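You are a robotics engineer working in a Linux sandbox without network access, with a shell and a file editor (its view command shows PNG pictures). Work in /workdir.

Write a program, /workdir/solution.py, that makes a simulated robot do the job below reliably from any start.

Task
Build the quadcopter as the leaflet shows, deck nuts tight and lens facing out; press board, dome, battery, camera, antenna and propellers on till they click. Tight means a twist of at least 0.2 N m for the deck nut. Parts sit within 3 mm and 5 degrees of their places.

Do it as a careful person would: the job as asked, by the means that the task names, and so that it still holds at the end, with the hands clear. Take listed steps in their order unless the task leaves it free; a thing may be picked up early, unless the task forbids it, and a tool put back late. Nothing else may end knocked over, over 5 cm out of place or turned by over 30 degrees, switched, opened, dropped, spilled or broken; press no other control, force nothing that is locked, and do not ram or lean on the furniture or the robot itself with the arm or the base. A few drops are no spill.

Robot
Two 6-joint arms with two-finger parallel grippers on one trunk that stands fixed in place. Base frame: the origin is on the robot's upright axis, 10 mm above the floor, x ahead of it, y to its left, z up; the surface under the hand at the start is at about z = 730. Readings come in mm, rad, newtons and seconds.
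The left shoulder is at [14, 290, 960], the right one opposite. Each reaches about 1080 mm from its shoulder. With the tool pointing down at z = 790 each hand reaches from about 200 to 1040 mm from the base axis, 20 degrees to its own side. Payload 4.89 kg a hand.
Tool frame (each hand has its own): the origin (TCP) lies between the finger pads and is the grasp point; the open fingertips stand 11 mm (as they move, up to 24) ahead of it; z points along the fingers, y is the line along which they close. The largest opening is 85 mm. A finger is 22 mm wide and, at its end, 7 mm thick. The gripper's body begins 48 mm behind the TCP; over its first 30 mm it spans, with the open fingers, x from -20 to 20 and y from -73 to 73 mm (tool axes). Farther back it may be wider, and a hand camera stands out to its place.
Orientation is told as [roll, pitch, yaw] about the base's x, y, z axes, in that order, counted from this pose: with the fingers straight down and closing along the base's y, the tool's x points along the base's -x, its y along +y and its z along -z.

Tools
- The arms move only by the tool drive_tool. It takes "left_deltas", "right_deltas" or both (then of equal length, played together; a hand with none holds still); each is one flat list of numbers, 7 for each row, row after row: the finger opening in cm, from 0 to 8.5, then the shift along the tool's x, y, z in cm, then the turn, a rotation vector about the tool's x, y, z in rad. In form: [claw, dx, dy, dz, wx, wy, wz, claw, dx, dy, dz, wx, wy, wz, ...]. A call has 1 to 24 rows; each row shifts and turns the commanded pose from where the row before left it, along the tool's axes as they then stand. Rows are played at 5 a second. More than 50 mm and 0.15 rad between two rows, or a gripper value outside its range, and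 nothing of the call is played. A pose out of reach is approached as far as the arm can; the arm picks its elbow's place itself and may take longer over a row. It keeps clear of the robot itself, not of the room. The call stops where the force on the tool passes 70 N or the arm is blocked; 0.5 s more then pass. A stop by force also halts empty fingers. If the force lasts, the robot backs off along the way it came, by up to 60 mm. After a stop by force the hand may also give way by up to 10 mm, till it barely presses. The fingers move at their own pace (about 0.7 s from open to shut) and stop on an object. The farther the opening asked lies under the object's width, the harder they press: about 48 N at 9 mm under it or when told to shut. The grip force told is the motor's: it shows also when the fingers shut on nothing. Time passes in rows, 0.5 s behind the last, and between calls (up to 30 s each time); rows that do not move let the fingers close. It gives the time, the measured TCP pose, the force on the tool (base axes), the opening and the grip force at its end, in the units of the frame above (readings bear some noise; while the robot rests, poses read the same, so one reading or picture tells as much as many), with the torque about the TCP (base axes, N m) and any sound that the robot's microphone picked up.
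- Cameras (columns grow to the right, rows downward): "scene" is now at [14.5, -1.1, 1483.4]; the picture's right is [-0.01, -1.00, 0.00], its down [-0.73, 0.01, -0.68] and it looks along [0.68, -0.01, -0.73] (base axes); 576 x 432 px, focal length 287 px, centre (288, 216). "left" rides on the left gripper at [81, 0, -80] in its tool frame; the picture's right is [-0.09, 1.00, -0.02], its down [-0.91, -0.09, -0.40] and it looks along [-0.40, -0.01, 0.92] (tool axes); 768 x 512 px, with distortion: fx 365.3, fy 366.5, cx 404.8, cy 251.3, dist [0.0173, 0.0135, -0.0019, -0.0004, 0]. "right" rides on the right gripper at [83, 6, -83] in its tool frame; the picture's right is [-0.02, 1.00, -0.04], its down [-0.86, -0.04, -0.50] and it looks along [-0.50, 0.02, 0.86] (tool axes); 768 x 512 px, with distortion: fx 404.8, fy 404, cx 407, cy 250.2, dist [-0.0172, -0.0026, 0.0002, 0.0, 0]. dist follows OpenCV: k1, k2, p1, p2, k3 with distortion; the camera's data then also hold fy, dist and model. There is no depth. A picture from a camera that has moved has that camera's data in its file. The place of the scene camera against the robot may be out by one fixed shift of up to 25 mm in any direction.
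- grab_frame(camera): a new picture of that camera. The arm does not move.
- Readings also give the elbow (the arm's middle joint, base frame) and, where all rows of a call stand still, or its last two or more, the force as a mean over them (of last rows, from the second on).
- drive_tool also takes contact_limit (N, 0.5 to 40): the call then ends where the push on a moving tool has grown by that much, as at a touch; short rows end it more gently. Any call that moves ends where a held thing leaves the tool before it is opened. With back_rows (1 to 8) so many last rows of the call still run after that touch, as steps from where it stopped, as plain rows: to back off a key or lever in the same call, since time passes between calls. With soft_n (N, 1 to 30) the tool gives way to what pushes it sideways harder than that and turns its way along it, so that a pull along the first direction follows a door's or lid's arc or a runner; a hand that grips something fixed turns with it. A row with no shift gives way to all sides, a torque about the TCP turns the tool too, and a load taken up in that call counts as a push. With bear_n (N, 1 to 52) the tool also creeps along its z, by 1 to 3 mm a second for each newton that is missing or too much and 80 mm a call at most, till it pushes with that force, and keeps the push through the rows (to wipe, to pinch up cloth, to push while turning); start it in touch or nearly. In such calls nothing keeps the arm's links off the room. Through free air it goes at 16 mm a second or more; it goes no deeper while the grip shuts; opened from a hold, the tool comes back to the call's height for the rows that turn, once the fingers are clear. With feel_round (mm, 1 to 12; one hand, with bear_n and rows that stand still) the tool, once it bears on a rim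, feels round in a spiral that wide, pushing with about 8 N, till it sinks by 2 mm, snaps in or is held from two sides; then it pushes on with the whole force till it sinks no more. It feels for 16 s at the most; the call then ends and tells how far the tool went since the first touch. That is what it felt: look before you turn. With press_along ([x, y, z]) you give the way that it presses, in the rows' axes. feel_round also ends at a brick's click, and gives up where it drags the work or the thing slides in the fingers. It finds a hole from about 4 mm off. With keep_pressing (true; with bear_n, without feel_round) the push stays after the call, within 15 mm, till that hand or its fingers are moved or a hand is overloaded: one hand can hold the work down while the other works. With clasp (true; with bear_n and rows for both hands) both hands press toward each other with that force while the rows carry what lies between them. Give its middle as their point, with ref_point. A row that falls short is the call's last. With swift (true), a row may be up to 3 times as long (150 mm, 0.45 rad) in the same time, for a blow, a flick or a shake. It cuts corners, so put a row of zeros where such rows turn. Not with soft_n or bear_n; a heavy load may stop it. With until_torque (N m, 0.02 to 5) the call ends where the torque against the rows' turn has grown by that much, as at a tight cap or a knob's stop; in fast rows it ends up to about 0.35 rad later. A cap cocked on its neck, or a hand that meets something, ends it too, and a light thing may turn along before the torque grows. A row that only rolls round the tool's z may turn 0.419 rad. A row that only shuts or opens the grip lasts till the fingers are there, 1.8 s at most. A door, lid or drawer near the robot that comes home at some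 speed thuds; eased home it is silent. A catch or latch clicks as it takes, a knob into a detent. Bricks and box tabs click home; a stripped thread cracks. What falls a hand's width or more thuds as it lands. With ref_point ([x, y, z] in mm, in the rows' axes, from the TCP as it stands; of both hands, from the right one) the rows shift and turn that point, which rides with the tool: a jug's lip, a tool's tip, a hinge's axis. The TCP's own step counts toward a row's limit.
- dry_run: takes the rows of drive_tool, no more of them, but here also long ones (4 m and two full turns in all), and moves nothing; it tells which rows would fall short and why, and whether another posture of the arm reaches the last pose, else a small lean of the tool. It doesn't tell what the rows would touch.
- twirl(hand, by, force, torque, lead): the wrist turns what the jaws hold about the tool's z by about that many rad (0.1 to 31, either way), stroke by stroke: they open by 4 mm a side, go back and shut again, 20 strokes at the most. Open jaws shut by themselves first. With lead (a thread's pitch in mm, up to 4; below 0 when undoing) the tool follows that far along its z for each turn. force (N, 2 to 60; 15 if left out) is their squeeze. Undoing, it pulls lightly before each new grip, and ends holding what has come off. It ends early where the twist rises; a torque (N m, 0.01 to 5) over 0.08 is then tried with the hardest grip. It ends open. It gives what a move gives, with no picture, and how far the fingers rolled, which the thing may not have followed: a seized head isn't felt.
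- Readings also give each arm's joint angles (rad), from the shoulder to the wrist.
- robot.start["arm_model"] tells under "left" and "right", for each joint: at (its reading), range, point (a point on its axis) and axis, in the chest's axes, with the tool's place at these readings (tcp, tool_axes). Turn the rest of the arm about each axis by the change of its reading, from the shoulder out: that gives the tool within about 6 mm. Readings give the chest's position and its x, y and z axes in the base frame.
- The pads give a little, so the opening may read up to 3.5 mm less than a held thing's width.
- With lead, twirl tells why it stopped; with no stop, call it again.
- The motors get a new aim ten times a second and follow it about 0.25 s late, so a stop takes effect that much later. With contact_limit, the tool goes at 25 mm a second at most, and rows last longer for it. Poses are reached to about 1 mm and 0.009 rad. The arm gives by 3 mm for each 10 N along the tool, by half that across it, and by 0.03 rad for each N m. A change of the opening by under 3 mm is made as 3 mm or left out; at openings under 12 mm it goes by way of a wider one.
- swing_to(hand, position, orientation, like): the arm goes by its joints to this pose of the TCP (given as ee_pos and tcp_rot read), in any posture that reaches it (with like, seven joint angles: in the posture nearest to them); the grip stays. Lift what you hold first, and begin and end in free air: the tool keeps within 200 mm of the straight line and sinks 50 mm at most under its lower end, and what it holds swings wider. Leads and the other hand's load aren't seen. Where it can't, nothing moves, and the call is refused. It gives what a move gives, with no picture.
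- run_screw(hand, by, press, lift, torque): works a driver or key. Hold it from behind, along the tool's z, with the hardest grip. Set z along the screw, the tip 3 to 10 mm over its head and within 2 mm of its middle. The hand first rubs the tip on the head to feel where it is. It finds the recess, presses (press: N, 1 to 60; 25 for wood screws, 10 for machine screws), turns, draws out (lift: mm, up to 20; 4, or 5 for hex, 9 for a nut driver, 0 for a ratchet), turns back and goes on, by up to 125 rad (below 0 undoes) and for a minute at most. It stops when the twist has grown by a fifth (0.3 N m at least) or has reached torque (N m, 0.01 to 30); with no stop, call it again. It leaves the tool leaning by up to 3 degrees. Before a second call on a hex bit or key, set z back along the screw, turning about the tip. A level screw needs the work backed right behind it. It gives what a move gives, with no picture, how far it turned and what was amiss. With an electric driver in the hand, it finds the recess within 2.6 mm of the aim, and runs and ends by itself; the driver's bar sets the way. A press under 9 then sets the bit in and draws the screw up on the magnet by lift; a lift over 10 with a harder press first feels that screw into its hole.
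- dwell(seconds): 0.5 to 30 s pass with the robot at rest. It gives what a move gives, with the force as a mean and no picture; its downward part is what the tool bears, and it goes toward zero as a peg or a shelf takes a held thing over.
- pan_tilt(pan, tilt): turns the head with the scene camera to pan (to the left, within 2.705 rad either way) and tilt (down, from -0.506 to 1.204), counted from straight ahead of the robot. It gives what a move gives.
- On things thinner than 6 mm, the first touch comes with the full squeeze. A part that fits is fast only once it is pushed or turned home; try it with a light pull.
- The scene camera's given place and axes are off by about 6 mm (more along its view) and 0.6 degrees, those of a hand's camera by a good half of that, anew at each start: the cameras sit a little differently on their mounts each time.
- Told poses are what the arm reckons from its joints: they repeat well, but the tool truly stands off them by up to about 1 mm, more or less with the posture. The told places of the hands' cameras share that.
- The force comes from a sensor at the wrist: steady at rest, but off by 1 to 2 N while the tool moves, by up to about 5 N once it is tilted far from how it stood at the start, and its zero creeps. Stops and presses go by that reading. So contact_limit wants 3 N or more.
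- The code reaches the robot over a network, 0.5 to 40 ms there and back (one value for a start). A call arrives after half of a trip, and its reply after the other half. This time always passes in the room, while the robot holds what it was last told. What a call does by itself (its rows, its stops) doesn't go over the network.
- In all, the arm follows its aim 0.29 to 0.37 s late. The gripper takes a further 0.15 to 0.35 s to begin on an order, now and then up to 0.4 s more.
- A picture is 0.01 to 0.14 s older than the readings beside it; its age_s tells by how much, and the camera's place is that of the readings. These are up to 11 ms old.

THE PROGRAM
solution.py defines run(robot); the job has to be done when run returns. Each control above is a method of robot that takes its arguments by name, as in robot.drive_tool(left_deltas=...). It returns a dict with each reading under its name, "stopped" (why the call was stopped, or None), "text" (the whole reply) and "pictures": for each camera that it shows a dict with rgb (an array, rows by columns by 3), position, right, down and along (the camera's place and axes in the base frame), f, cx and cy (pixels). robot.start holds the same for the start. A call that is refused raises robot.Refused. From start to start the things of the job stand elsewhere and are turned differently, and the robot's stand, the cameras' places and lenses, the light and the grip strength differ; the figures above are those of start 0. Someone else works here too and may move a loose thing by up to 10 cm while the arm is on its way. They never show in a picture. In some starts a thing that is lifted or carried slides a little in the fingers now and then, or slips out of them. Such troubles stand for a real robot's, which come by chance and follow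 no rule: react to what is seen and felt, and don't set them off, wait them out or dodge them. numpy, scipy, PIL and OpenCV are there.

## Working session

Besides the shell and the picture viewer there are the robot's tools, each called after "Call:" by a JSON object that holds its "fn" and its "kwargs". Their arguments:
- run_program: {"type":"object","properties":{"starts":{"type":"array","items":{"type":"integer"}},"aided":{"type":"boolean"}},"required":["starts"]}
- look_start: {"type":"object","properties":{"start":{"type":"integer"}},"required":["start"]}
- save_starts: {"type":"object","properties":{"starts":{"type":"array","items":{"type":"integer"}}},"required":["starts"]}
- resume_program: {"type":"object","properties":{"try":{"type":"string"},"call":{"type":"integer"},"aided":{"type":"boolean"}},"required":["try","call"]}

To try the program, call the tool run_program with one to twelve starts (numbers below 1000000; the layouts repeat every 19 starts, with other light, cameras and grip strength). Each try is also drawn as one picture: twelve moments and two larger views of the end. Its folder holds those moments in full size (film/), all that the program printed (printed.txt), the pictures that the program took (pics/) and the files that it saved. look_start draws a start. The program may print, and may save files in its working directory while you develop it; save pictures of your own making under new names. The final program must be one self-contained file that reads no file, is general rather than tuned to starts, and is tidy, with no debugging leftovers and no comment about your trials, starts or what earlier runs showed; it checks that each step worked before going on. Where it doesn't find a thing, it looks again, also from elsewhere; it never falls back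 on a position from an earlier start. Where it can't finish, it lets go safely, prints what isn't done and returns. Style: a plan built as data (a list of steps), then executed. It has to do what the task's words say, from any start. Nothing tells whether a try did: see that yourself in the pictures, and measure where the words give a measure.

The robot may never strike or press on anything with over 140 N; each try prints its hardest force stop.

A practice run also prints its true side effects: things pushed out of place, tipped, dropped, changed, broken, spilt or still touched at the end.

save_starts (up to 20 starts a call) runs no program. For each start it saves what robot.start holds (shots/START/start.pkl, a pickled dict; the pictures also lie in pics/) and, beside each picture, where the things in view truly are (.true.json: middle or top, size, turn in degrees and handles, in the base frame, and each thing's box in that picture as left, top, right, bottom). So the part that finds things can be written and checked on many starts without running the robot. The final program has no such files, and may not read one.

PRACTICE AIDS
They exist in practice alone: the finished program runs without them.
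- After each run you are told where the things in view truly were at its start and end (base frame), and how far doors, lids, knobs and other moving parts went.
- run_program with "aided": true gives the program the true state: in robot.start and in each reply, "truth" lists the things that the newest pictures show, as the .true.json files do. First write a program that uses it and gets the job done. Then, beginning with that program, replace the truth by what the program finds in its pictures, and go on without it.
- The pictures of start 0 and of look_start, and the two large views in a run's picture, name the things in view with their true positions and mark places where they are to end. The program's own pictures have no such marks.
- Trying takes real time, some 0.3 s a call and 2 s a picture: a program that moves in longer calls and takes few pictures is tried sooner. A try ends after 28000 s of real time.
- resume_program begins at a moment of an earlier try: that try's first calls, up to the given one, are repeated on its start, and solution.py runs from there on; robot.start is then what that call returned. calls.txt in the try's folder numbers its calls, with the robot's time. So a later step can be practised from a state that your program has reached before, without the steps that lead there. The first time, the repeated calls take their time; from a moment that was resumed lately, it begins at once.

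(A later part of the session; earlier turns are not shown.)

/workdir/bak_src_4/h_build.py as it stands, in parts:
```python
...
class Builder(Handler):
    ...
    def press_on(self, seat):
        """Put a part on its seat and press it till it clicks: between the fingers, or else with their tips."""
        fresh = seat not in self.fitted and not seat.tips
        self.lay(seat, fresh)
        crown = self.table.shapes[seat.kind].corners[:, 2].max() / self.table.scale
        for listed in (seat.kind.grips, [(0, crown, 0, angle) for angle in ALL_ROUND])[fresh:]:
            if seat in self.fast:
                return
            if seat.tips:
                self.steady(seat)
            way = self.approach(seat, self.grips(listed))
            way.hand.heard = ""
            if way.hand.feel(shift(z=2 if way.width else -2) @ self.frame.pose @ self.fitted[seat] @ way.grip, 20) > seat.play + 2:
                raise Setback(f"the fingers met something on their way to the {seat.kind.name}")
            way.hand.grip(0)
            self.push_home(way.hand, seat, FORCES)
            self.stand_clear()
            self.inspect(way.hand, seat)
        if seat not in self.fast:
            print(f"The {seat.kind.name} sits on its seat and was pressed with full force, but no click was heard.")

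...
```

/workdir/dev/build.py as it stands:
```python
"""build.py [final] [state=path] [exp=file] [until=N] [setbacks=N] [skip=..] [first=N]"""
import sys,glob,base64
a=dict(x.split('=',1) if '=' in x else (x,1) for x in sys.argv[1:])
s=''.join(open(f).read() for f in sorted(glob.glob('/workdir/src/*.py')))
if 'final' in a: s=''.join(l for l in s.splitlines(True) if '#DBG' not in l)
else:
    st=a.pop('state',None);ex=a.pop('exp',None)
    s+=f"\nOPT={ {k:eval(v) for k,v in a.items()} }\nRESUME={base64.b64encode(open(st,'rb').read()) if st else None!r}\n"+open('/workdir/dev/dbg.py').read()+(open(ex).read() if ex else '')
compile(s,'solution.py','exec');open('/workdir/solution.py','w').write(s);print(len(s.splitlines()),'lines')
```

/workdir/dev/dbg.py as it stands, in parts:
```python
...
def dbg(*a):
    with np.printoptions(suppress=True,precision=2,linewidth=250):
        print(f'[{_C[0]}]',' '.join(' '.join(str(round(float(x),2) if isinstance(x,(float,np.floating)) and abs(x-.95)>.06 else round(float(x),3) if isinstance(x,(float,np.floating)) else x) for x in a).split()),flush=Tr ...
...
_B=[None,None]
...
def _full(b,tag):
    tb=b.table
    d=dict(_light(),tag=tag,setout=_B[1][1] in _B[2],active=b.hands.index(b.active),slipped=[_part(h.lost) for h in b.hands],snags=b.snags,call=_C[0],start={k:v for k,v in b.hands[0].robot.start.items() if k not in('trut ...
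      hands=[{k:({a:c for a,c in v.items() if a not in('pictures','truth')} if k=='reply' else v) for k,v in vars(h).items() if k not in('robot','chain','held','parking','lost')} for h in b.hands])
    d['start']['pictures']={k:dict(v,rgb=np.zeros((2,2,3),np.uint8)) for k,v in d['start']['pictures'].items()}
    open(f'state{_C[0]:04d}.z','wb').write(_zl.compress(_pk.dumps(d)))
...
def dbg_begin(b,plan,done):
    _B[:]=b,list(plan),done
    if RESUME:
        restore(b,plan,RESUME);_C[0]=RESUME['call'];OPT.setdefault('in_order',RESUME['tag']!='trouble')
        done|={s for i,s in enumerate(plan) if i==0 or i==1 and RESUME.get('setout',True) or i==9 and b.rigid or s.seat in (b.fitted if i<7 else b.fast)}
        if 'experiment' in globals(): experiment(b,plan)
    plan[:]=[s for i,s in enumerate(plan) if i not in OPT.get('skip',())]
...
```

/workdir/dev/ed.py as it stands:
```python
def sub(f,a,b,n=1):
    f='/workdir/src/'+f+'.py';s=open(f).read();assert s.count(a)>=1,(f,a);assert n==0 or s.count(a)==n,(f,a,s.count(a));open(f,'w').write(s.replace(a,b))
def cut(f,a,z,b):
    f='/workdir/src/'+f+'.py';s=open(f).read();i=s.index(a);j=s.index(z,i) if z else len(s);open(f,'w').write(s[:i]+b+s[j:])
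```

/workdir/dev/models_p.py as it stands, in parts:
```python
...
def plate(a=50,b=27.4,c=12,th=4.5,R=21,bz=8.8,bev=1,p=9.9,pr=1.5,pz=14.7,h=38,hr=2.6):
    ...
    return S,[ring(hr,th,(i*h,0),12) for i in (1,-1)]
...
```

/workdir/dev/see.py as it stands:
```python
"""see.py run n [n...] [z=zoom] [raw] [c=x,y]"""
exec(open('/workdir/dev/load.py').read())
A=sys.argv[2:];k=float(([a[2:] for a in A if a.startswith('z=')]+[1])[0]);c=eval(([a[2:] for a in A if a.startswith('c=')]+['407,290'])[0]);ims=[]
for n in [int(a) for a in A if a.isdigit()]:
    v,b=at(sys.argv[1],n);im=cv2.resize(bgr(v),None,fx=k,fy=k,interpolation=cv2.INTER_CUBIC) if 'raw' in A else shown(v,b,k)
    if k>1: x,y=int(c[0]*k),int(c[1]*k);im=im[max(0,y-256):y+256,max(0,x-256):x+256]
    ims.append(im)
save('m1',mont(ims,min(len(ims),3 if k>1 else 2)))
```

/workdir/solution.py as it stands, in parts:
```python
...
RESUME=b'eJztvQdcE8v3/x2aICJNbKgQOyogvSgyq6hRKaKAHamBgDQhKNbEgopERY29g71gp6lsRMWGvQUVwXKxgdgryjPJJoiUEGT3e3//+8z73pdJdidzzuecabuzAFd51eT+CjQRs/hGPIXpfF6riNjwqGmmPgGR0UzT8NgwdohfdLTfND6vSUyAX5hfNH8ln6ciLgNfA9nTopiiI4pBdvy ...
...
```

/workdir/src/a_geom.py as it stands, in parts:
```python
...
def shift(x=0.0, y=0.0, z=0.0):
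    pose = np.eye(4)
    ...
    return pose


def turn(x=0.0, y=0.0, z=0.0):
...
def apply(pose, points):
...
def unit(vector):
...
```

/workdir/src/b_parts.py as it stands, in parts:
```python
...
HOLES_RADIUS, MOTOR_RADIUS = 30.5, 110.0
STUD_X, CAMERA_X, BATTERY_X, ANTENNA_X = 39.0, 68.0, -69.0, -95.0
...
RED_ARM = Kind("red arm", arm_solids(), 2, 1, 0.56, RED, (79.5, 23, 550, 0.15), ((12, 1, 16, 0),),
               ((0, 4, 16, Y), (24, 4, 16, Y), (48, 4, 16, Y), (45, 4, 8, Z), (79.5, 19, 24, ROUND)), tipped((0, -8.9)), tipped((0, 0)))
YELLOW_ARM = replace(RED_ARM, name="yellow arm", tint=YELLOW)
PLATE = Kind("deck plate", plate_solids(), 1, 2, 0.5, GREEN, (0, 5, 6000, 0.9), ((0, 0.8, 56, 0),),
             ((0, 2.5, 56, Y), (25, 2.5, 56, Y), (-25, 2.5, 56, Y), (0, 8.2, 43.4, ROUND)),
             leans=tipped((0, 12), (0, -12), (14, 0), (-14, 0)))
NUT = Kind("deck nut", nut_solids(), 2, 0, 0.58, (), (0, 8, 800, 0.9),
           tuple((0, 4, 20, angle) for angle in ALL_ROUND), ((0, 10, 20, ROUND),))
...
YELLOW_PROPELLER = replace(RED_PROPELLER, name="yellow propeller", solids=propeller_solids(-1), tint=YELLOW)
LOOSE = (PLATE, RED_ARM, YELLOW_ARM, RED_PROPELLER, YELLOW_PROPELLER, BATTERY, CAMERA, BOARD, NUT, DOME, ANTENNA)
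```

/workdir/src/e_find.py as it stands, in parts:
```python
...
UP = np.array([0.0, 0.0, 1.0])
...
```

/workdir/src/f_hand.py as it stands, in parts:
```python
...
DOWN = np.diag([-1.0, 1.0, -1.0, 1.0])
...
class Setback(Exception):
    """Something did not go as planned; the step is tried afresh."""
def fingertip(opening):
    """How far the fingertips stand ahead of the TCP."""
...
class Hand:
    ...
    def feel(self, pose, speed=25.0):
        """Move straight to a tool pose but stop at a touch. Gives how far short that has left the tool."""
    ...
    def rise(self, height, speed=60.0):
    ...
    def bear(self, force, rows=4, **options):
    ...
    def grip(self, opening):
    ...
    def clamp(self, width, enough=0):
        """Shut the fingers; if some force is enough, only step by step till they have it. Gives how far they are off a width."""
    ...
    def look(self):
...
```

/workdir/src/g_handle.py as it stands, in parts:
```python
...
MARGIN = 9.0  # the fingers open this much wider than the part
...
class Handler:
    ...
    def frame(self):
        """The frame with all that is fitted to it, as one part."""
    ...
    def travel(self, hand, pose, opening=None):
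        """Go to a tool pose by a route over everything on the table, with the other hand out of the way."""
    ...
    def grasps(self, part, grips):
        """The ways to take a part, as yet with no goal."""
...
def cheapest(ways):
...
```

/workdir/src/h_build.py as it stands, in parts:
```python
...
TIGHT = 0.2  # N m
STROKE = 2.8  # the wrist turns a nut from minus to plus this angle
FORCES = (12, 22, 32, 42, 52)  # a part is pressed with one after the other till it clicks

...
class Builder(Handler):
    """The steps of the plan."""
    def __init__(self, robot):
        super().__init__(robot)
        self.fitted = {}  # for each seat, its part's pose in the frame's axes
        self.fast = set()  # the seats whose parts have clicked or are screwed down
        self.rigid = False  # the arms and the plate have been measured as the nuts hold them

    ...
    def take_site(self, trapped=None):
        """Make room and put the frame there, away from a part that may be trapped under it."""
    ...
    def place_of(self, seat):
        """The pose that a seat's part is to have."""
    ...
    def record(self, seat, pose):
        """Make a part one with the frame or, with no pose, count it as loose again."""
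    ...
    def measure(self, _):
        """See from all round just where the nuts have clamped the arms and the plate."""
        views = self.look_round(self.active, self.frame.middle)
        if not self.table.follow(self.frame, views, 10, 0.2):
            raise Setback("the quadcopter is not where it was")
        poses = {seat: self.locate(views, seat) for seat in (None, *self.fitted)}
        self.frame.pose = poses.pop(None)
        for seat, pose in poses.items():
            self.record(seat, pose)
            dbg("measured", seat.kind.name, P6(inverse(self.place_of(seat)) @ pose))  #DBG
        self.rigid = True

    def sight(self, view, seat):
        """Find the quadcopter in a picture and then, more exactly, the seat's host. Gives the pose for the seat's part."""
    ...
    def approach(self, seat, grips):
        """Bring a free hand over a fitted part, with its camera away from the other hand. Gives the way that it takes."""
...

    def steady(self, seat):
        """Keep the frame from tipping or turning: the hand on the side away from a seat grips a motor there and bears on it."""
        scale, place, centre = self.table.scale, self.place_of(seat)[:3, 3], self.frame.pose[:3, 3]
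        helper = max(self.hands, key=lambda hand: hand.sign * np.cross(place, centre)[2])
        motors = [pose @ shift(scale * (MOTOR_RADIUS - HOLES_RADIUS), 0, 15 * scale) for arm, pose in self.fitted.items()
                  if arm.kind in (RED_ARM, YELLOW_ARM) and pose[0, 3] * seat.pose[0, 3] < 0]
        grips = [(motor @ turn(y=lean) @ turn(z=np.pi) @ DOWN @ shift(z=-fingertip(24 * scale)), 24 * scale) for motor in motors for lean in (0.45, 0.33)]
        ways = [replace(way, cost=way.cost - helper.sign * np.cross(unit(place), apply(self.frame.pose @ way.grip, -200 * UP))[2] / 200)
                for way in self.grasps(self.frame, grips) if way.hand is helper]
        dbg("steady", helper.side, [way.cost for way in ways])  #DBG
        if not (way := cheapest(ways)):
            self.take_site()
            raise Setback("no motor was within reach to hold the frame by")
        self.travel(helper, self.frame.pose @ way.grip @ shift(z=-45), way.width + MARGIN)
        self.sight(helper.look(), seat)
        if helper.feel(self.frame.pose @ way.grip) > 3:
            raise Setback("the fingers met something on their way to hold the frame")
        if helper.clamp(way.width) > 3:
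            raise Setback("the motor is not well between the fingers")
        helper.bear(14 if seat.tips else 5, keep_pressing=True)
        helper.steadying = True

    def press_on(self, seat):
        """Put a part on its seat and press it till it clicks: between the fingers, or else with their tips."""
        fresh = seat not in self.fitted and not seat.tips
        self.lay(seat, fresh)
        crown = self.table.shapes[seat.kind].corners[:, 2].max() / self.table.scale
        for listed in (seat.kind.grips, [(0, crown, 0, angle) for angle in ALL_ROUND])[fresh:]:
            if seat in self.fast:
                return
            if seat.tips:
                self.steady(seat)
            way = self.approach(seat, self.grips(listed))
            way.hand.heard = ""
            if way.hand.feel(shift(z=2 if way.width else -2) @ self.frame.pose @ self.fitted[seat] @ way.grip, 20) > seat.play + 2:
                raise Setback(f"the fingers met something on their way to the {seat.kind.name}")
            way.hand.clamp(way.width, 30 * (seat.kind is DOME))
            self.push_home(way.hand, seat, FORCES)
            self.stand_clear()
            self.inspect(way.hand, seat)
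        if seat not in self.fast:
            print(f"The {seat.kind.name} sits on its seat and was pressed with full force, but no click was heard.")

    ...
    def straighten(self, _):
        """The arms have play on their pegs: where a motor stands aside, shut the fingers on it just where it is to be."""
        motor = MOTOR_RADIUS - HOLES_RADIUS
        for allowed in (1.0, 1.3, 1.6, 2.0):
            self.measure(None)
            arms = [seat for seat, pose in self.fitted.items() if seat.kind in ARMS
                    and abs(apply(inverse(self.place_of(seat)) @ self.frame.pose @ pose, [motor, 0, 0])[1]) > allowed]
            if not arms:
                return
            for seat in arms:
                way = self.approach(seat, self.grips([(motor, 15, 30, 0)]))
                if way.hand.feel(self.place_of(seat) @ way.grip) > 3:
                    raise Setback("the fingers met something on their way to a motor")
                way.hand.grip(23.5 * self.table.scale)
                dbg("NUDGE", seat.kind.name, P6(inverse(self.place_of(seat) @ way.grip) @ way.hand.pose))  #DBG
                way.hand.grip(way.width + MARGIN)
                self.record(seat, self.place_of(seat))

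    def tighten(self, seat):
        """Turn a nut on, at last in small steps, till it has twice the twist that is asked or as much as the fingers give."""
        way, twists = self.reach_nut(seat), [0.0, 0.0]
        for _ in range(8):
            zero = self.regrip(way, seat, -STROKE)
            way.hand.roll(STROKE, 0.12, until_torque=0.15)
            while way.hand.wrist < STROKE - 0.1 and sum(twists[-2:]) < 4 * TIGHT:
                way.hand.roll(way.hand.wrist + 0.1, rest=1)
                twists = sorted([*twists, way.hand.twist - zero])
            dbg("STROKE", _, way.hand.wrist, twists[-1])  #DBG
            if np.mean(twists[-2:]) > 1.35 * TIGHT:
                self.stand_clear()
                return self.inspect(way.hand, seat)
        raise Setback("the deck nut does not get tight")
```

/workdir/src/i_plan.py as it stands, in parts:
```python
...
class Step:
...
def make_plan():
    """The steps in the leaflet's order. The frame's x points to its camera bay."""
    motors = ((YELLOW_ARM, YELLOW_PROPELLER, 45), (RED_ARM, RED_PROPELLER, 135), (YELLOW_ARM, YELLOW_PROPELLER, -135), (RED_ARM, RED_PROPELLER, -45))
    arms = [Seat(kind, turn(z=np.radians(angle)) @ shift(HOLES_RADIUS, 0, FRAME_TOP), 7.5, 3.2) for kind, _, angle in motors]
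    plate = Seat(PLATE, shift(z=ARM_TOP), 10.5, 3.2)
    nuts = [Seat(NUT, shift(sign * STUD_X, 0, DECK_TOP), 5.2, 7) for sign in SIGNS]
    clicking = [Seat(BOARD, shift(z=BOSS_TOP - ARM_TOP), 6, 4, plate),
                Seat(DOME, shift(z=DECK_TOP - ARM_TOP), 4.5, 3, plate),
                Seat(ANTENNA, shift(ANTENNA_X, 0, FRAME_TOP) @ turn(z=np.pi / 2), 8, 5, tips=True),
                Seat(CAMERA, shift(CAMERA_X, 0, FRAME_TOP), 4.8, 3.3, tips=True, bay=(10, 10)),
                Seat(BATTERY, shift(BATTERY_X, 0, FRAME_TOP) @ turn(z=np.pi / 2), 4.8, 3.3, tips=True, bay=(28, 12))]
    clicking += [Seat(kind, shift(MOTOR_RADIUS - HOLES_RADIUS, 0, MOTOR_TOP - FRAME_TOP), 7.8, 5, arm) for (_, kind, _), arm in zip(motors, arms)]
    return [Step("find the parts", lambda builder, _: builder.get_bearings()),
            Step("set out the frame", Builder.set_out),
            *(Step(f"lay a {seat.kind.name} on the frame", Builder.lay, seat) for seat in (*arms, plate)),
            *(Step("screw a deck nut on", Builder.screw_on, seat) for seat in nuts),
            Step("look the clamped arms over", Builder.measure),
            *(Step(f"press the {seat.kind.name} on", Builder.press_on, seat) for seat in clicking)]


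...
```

```bash
cd /workdir; python - <<'E'
exec(open('/workdir/dev/ed.py').read())
sub('b_parts','LOOSE = (PLATE, RED_ARM, YELLOW_ARM,','ARMS = (RED_ARM, YELLOW_ARM)\nLOOSE = (PLATE, *ARMS,')
sub('h_build','''                way.hand.grip(way.width + MARGIN)
                self.record(seat, self.place_of(seat))''','''                way.hand.grip(way.width + MARGIN)
                way.hand.rise(30)
                self.record(seat, self.place_of(seat))''')
sub('h_build','FORCES = (','SLACK = 1.5  # a nut is turned back by this angle to leave the arms free\nFORCES = (')
sub('h_build','"""See from all round just where the nuts have clamped the arms and the plate."""','"""See from all round just how the fitted parts stand on the frame."""')
sub('h_build','# the arms and the plate have been measured as the nuts hold them','# the arms and the plate have been measured under the nuts')
cut('h_build','    def steady(','    def press_on','''    def steady(self, seat):
        """Keep the frame from tipping or turning: the hand on the side away from a seat grips a motor there or,
        while the arms are loose, rather the frame's own end."""
        scale, place, centre = self.table.scale, self.place_of(seat)[:3, 3], self.frame.pose[:3, 3]
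        helper = max(self.hands, key=lambda hand: hand.sign * np.cross(place, centre)[2])
        holds = [(pose @ shift(scale * (MOTOR_RADIUS - HOLES_RADIUS), 0, 15 * scale) @ turn(y=lean), 24 * scale) for lean in (0.45, 0.33)
                 for arm, pose in self.fitted.items() if arm.kind in ARMS and pose[0, 3] * seat.pose[0, 3] < 0]
        if seat.kind is NUT and seat.pose[0, 3] > 0:
            holds += [(shift(scale * BATTERY_X - 3, 0, 8) @ turn(z=np.pi) @ turn(y=lean), 70 * scale) for lean in (0.5, 0.44)]
        grips = [(hold @ turn(z=np.pi) @ DOWN @ shift(z=-fingertip(width)), width) for hold, width in holds]
        ways = [way for way in self.grasps(self.frame, grips) if way.hand is helper]
        for way in ways:
            way.cost -= 0.05 * way.width + helper.sign * np.cross(unit(place), apply(self.frame.pose @ way.grip, -200 * UP))[2] / 200
        dbg("steady", helper.side, np.array([way.cost for way in ways]))  #DBG
        if not (way := cheapest(ways)):
            self.take_site()
            raise Setback("nothing was within reach to hold the frame by")
        self.travel(helper, self.frame.pose @ way.grip @ shift(z=-45), way.width + MARGIN)
        self.sight(helper.look(), seat)
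        if helper.feel(self.frame.pose @ way.grip) > 3:
            raise Setback("the fingers met something on their way to hold the frame")
        if helper.clamp(way.width) > 3:
            raise Setback("the frame is not well held")
        if seat.tips:
            helper.bear(14, keep_pressing=True)
        helper.steadying = True

''')
sub('i_plan','''            *(Step("screw a deck nut on", Builder.screw_on, seat) for seat in nuts),
''','''            *(Step("run a deck nut down", Builder.run_down, seat) for seat in nuts),
            Step("set the arms straight", Builder.straighten),
            *(Step("tighten a deck nut", Builder.tighten, seat) for seat in nuts),
''')
s=open('dev/dbg.py').read()
s=s.replace("tag=tag,setout","tag=tag,done=[i for i,s in enumerate(_B[1]) if s in _B[2]],setout")
s=s.replace("        done|={s for i,s in enumerate(plan) if i==0 or i==1 and RESUME.get('setout',True) or i==9 and b.rigid or s.seat in (b.fitted if i<7 else b.fast)}","        done|={plan[i] for i in RESUME['done']} if 'done' in RESUME else {s for i,s in enumerate(plan) if i==0 or i==1 and RESUME.get('setout',True) or i in (9,12) and b.rigid or s.seat in (b.fitted if i<7 else b.fast)}")
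open('dev/dbg.py','w').write(s)
E
cat > dev/ms <<'E'
#!/bin/bash
# motor offsets (mm) at each measuring
for d in /workdir/runs/$1*; do echo "== $(basename $d) $(tail -1 $d/log.txt | cut -c1-300)"; grep -E "\] measured .* arm|\] STROKE|SETBACK" $d/log.txt | tr -d '[]' | awk '/measured/{if($1!=p)printf "\n%s:",$1; p=$1; printf " %.1f", $6+79.5*$10/57.3; next} /STROKE/{printf " (%s: %s %s %s)",$1,$3,$4,$5; next} {printf "\n%s",$0}'; echo; done
E
chmod +x dev/ms; python dev/build.py state=runs/036_start60/state0225.z until=13
```

```text
2396 lines
```

Call:
{"fn": "resume_program", "kwargs": {"try": "036_start60", "call": 225}}

```text
start 60: the program ran to its end; ended at 986 s after 375 calls; force stops 0; side effects: none; picture: runs/043_start60/film.png
truly, at the start (base frame, mm): quadcopter frame middle [578.0, 87.0, 749.0], turned 84.0 degrees; red motor arm middle [665.0, 511.0, 750.0], turned 145.0 degrees; yellow motor arm middle [667.0, 208.0, 750.0], turned -106.0 degrees; red motor arm middle [758.0, 404.0, 750.0], turned 14.0 degrees; yellow motor arm middle [458.0, 289.0, 750.0], turned -1.0 degrees; deck plate middle [457.0, 159.0, 740.0], turned -179.0 degrees; deck nut middle [621.0, -40.0, 740.0], turned 60.0 degrees; deck nut middle [640.0, -234.0, 740.0], turned -94.0 degrees; flight board middle [821.0, 143.0, 739.0], turned 128.0 degrees; clear dome middle [521.0, -338.0, 749.0], turned 81.0 degrees; flight battery middle [721.0, -290.0, 743.0], turned -18.0 degrees; flight camera middle [526.0, -74.0, 744.0], turned 30.0 degrees; stub antenna middle [472.0, 66.0, 740.0], turned 121.0 degrees; red propeller middle [608.0, -112.0, 741.0], turned 90.0 degrees; yellow propeller middle [808.0, -219.0, 741.0], turned 53.0 degrees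; red propeller middle [547.0, -250.0, 741.0], turned -35.0 degrees
truly, at the end (base frame, mm): quadcopter frame middle [566.0, 110.0, 749.0], turned 24.0 degrees; red motor arm middle [547.0, 40.0, 755.0], turned -110.0 degrees; yellow motor arm middle [509.0, 124.0, 755.0], turned 159.0 degrees; red motor arm middle [593.0, 162.0, 755.0], turned 70.0 degrees; yellow motor arm middle [630.0, 77.0, 755.0], turned -22.0 degrees; deck plate middle [570.0, 102.0, 761.0], turned 24.0 degrees; deck nut middle [585.0, 68.0, 765.0], turned 18.0 degrees; deck nut middle [555.0, 134.0, 765.0], turned 92.0 degrees; flight board middle [821.0, 143.0, 739.0], turned 128.0 degrees; clear dome middle [521.0, -338.0, 749.0], turned 81.0 degrees; flight battery middle [721.0, -290.0, 743.0], turned -18.0 degrees; flight camera middle [526.0, -74.0, 744.0], turned 30.0 degrees; stub antenna middle [472.0, 66.0, 740.0], turned 121.0 degrees; red propeller middle [608.0, -112.0, 741.0], turned 90.0 degrees; yellow propeller middle [808.0, -219.0, 741.0], turned 53.0 degrees; red propeller middle [547.0, -250.0, 741.0], turned -35.0 degrees
```

```bash
cd /workdir; dev/ms 043; dev/tw 043; dev/sm 043 'steady|NUDGE|INSPECT|=====' 
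```

```text
== 043_start60 [600] END
 (321: 7 -0.14 0) (428: 7 -1.23 0)
448: -1.3 0.6 0.6 0.7
464: -1.2 0.5 0.6 0.7 (513: 0 2.71 0.4) (582: 0 2.74 0.4)
600: -1.4 1.4 0.7 1.6
== /workdir/runs/043_start60
grip 32.8: -10 | 7 -0.14 0
grip 32.9: -10 | 7 -1.23 0
grip 32.6: -6 10 13 14 13 14 16 16 18 18 16 16 10 17 23 22 24 24 26 25 32 34 30 32 35 30 31 25 28 24 13 13 25 40 36 30 32 27 23 | 0 2.71 0.4
20 -1 -1 1 1 -2 grip 32.8: -10 4 8 3 7 6 8 14 10 10 10 9 13 24 13 12 26 21 14 17 21 24 28 25 25 28 26 32 33 28 28 27 26 23 15 9 26 40 32 32 33 26 23 14 12 23 37 28 26 28 | 0 2.74 0.4
9 -2 -3 -1 2 1 

== /workdir/runs/043_start60 [600] END
[225] ===== 7 run a deck nut down cpu 1.37
[245] INSPECT deck nut 1.21 [-0.01 -0.04 5.16 0. -0.01 -0.02]
[245] steady left [-1.7 -1.51 -1.63 -1.47 -3.86 -3.83]
[329] INSPECT deck nut 0.897 [ 0.01 0.04 -0.35 -0.01 0.02 0.06]
[329] ===== 8 run a deck nut down cpu 12.06
[350] INSPECT deck nut 0.928 [ 0. 0.02 4.38 -0. 0. -0. ]
[350] steady right [-1.45 -1.72 -1.41 -1.66]
[436] INSPECT deck nut 0.939 [-0.02 0.05 0.35 -0.03 0. 0.05]
[436] ===== 9 set the arms straight cpu 23.41
[452] NUDGE yellow arm [-0.53 0.33 -0.08 -0.11 0.29 -0.3 ]
[464] ===== 10 tighten a deck nut cpu 36.33
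[464] steady left [-1.7 -1.51 -1.64 -1.47 -3.86 -3.83]
[520] INSPECT deck nut 1.04 [-0.08 -0.05 -0.66 -0.01 -0.02 -3.7 ]
[520] ===== 11 tighten a deck nut cpu 38.99
[520] steady right [-1.46 -1.72 -1.42 -1.66]
[589] INSPECT deck nut 1.05 [-0.11 -0.01 0.12 -0.02 -0.01 0.13]
[589] ===== 12 look the clamped arms over cpu 41.86
[600] ===== 13 press the board on cpu 46.83
```

```bash
cd /workdir; dev/lg 043 448 464 150 | grep -v host; python dev/see.py 043_start60 450 z=3 c=400,300
```

```text
[448] follow frame 1.17 [ 0.24 0.09 0. -0. 0. 0.17] True
[448] measured yellow arm [-0.2 0.01 0. 0. -0. -0.94]
[448] measured red arm [-0.08 0.02 0. 0. -0. 0.42]
[448] measured yellow arm [ 0.25 -0.13 0. -0. -0. 0.53]
[448] measured red arm [-0.26 -0.19 0. -0. 0. 0.62]
[448] measured deck plate [-0.38 0.19 0. 0. 0. -0. ]
[448] measured deck nut [-0.12 -0.06 -0. 0. 0. -4.98]
[448] measured deck nut [-0.17 -0.04 -0. 0. 0. -0.72]
[449] . l 775.1 [666. 65.2 820.8] F [-0.2 -1. -0.2] Tz -0.02 w 37.6 0.0
[450] follow frame 1.28 [-0.07 -0.49 -0. 0. 0. 0.05] True
[451] . l 778.0 [666.4 65.2 783.9] F [ 0.2 -1.2 0.1] Tz -0.02 w 37.6 0.0
[452] . l 779.8 [666.4 65.2 783.9] F [ 0.2 -1.1 -0.3] Tz -0.02 w 21.6 0.1
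[452] NUDGE yellow arm [-0.53 0.33 -0.08 -0.11 0.29 -0.3 ]
[453] . l 781.7 [666.4 65.2 783.9] F [ 0.2 -1.7 0. ] Tz -0.03 w 37.6 0.1
[454] . l 782.9 [665.9 65.3 813.7] F [ 0.3 -0.8 -0.8] Tz -0.05 w 37.6 0.0
[455] . l 786.0 [567. 82.7 885.1] F [ 0.9 -1. -0.3] Tz -0.03 w 85.3 0.0
[457] . l 788.4 [543.2 122.9 884.6] F [-0.1 -0.3 0.5] Tz 0.01 w 85.3 0.0
[459] . l 790.8 [621.7 105.3 875.2] F [ 0.3 -0.8 -0.9] Tz -0.07 w 85.3 0.0
[461] . l 793.3 [546.1 86.7 884. ] F [ 0.5 -0.9 -2.1] Tz 0.04 w 85.3 0.0
[463] . l 795.6 [569.9 129.8 884.7] F [ 0.2 -1.1 0. ] Tz -0.02 w 85.3 0.0
[464] follow frame 1.28 [ 0.07 0.37 0. -0. 0. 0.27] True
[464] measured yellow arm [-0.1 -0.05 0. 0. 0. -0.8 ]
[464] measured red arm [-0.01 -0. 0. 0. -0. 0.35]
[464] measured yellow arm [ 0.28 -0.09 0. -0. -0. 0.5 ]
[464] measured red arm [-0.29 -0.22 0. -0. 0. 0.66]
[464] measured deck plate [-0.4 0.1 0. -0. 0. -0.01]
[464] measured deck nut [-0.04 -0.04 -0. -0. 0. -3.72]
[464] measured deck nut [-0.1 -0.03 -0. -0. 0. 0.27]
[464] ===== 10 tighten a deck nut cpu 36.33
[464] steady left [-1.7 -1.51 -1.64 -1.47 -3.86 -3.83]
```

View /workdir/v/m1.png

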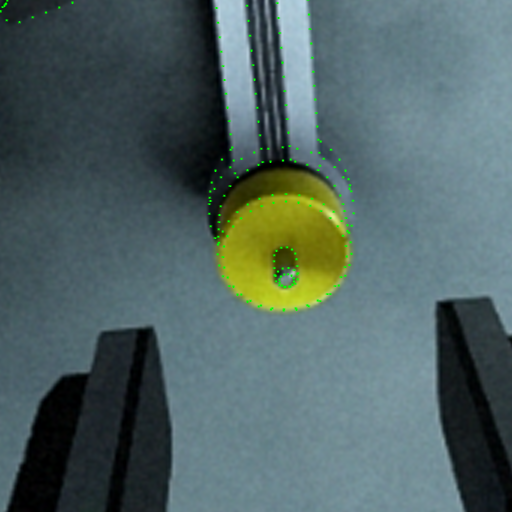

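```bash
cd /workdir; python - <<'E'
exec(open('/workdir/dev/ed.py').read())
sub('h_build','way.hand.grip(23.5 * self.table.scale)','way.hand.grip(0)')
sub('h_build','sum(twists[-2:]) < 4 * TIGHT','np.mean(twists[-2:]) < 1.8 * TIGHT')
sub('h_build','till it has twice the twist that is asked or as much as the fingers give.','till its twist is well over what is asked or as much as the fingers give.')
E
cat > dev/exp10.py <<'E'
def experiment(b,plan):
    for i,d in ((2,3),(3,-3.5),(4,2.5)):
        seat=plan[i].seat
        way=b.approach(seat,b.grips([(79.5,15,30,0)]));h=way.hand
        h.feel(b.place_of(seat)@shift(y=d)@way.grip);h.grip(0);h.grip(38);h.rise(30)
E
python dev/build.py state=runs/043_start60/state0436.z until=13 exp=dev/exp10.py
```

```text
2401 lines
```

Call:
{"fn": "resume_program", "kwargs": {"try": "043_start60", "call": 436}}

```text
start 60: the program ran to its end; ended at 1031 s after 181 calls; force stops 0; side effects: none; picture: runs/044_start60/film.png
truly, at the start (base frame, mm): quadcopter frame middle [578.0, 87.0, 749.0], turned 84.0 degrees; red motor arm middle [665.0, 511.0, 750.0], turned 145.0 degrees; yellow motor arm middle [667.0, 208.0, 750.0], turned -106.0 degrees; red motor arm middle [758.0, 404.0, 750.0], turned 14.0 degrees; yellow motor arm middle [458.0, 289.0, 750.0], turned -1.0 degrees; deck plate middle [457.0, 159.0, 740.0], turned -179.0 degrees; deck nut middle [621.0, -40.0, 740.0], turned 60.0 degrees; deck nut middle [640.0, -234.0, 740.0], turned -94.0 degrees; flight board middle [821.0, 143.0, 739.0], turned 128.0 degrees; clear dome middle [521.0, -338.0, 749.0], turned 81.0 degrees; flight battery middle [721.0, -290.0, 743.0], turned -18.0 degrees; flight camera middle [526.0, -74.0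, 744.0], turned 30.0 degrees; stub antenna middle [472.0, 66.0, 740.0], turned 121.0 degrees; red propeller middle [608.0, -112.0, 741.0], turned 90.0 degrees; yellow propeller middle [808.0, -219.0, 741.0], turned 53.0 degrees; red propeller middle [547.0, -250.0, 741.0], turned -35.0 degrees
truly, at the end (base frame, mm): quadcopter frame middle [566.0, 112.0, 749.0], turned 25.0 degrees; red motor arm middle [549.0, 42.0, 755.0], turned -109.0 degrees; yellow motor arm middle [509.0, 125.0, 755.0], turned 160.0 degrees; red motor arm middle [593.0, 164.0, 755.0], turned 70.0 degrees; yellow motor arm middle [631.0, 80.0, 755.0], turned -21.0 degrees; deck plate middle [571.0, 104.0, 761.0], turned 25.0 degrees; deck nut middle [586.0, 70.0, 765.0], turned 29.0 degrees; deck nut middle [555.0, 136.0, 765.0], turned 89.0 degrees; flight board middle [821.0, 143.0, 739.0], turned 128.0 degrees; clear dome middle [521.0, -338.0, 749.0], turned 81.0 degrees; flight battery middle [721.0, -290.0, 743.0], turned -18.0 degrees; flight camera middle [526.0, -74.0, 744.0], turned 30.0 degrees; stub antenna middle [472.0, 66.0, 740.0], turned 121.0 degrees; red propeller middle [608.0, -112.0, 741.0], turned 90.0 degrees; yellow propeller middle [808.0, -219.0, 741.0], turned 53.0 degrees; red propeller middle [547.0, -250.0, 741.0], turned -35.0 degrees
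```

```bash
cd /workdir; dev/ms 044; dev/tw 044; dev/sm 044 'NUDGE|CRASH' 
```

```text
== 044_start60 [617] END

465: -1.3 -4.0 3.0 0.8
495: -1.2 -0.8 0.4 0.6 (533: 0 1.34 0.41) (599: 0 2.73 0.38)
617: -1.3 0.3 0.7 1.8
== /workdir/runs/044_start60
grip 32.7: -9 10 10 10 13 11 12 15 17 16 19 19 20 16 13 14 20 21 22 24 27 26 30 34 33 37 35 42 | 0 1.34 0.41
21 -1 1 -5 -2 -4 grip 32.8: -13 7 4 7 7 9 9 8 6 10 12 11 14 23 14 20 14 18 23 19 20 24 23 18 28 31 33 33 31 27 27 23 23 15 15 32 37 31 26 26 24 13 13 12 28 32 30 28 | 0 2.73 0.38
10 -2 -7 -1 0 -1 

== /workdir/runs/044_start60 [617] END
[469] NUDGE yellow arm [-0.37 0.79 0.32 0.06 0.23 -0.3 ]
[476] NUDGE red arm [-0.47 -0.27 -0.48 -0.11 -0.29 -0.03]
[483] NUDGE yellow arm [-0.02 0.1 0.02 -0.29 -0. 0.28]
```

```bash
cd /workdir; sed -i 's/^SLACK = 1.5 /SLACK = 2.6 /' src/h_build.py; python dev/build.py
```

```text
2396 lines
```

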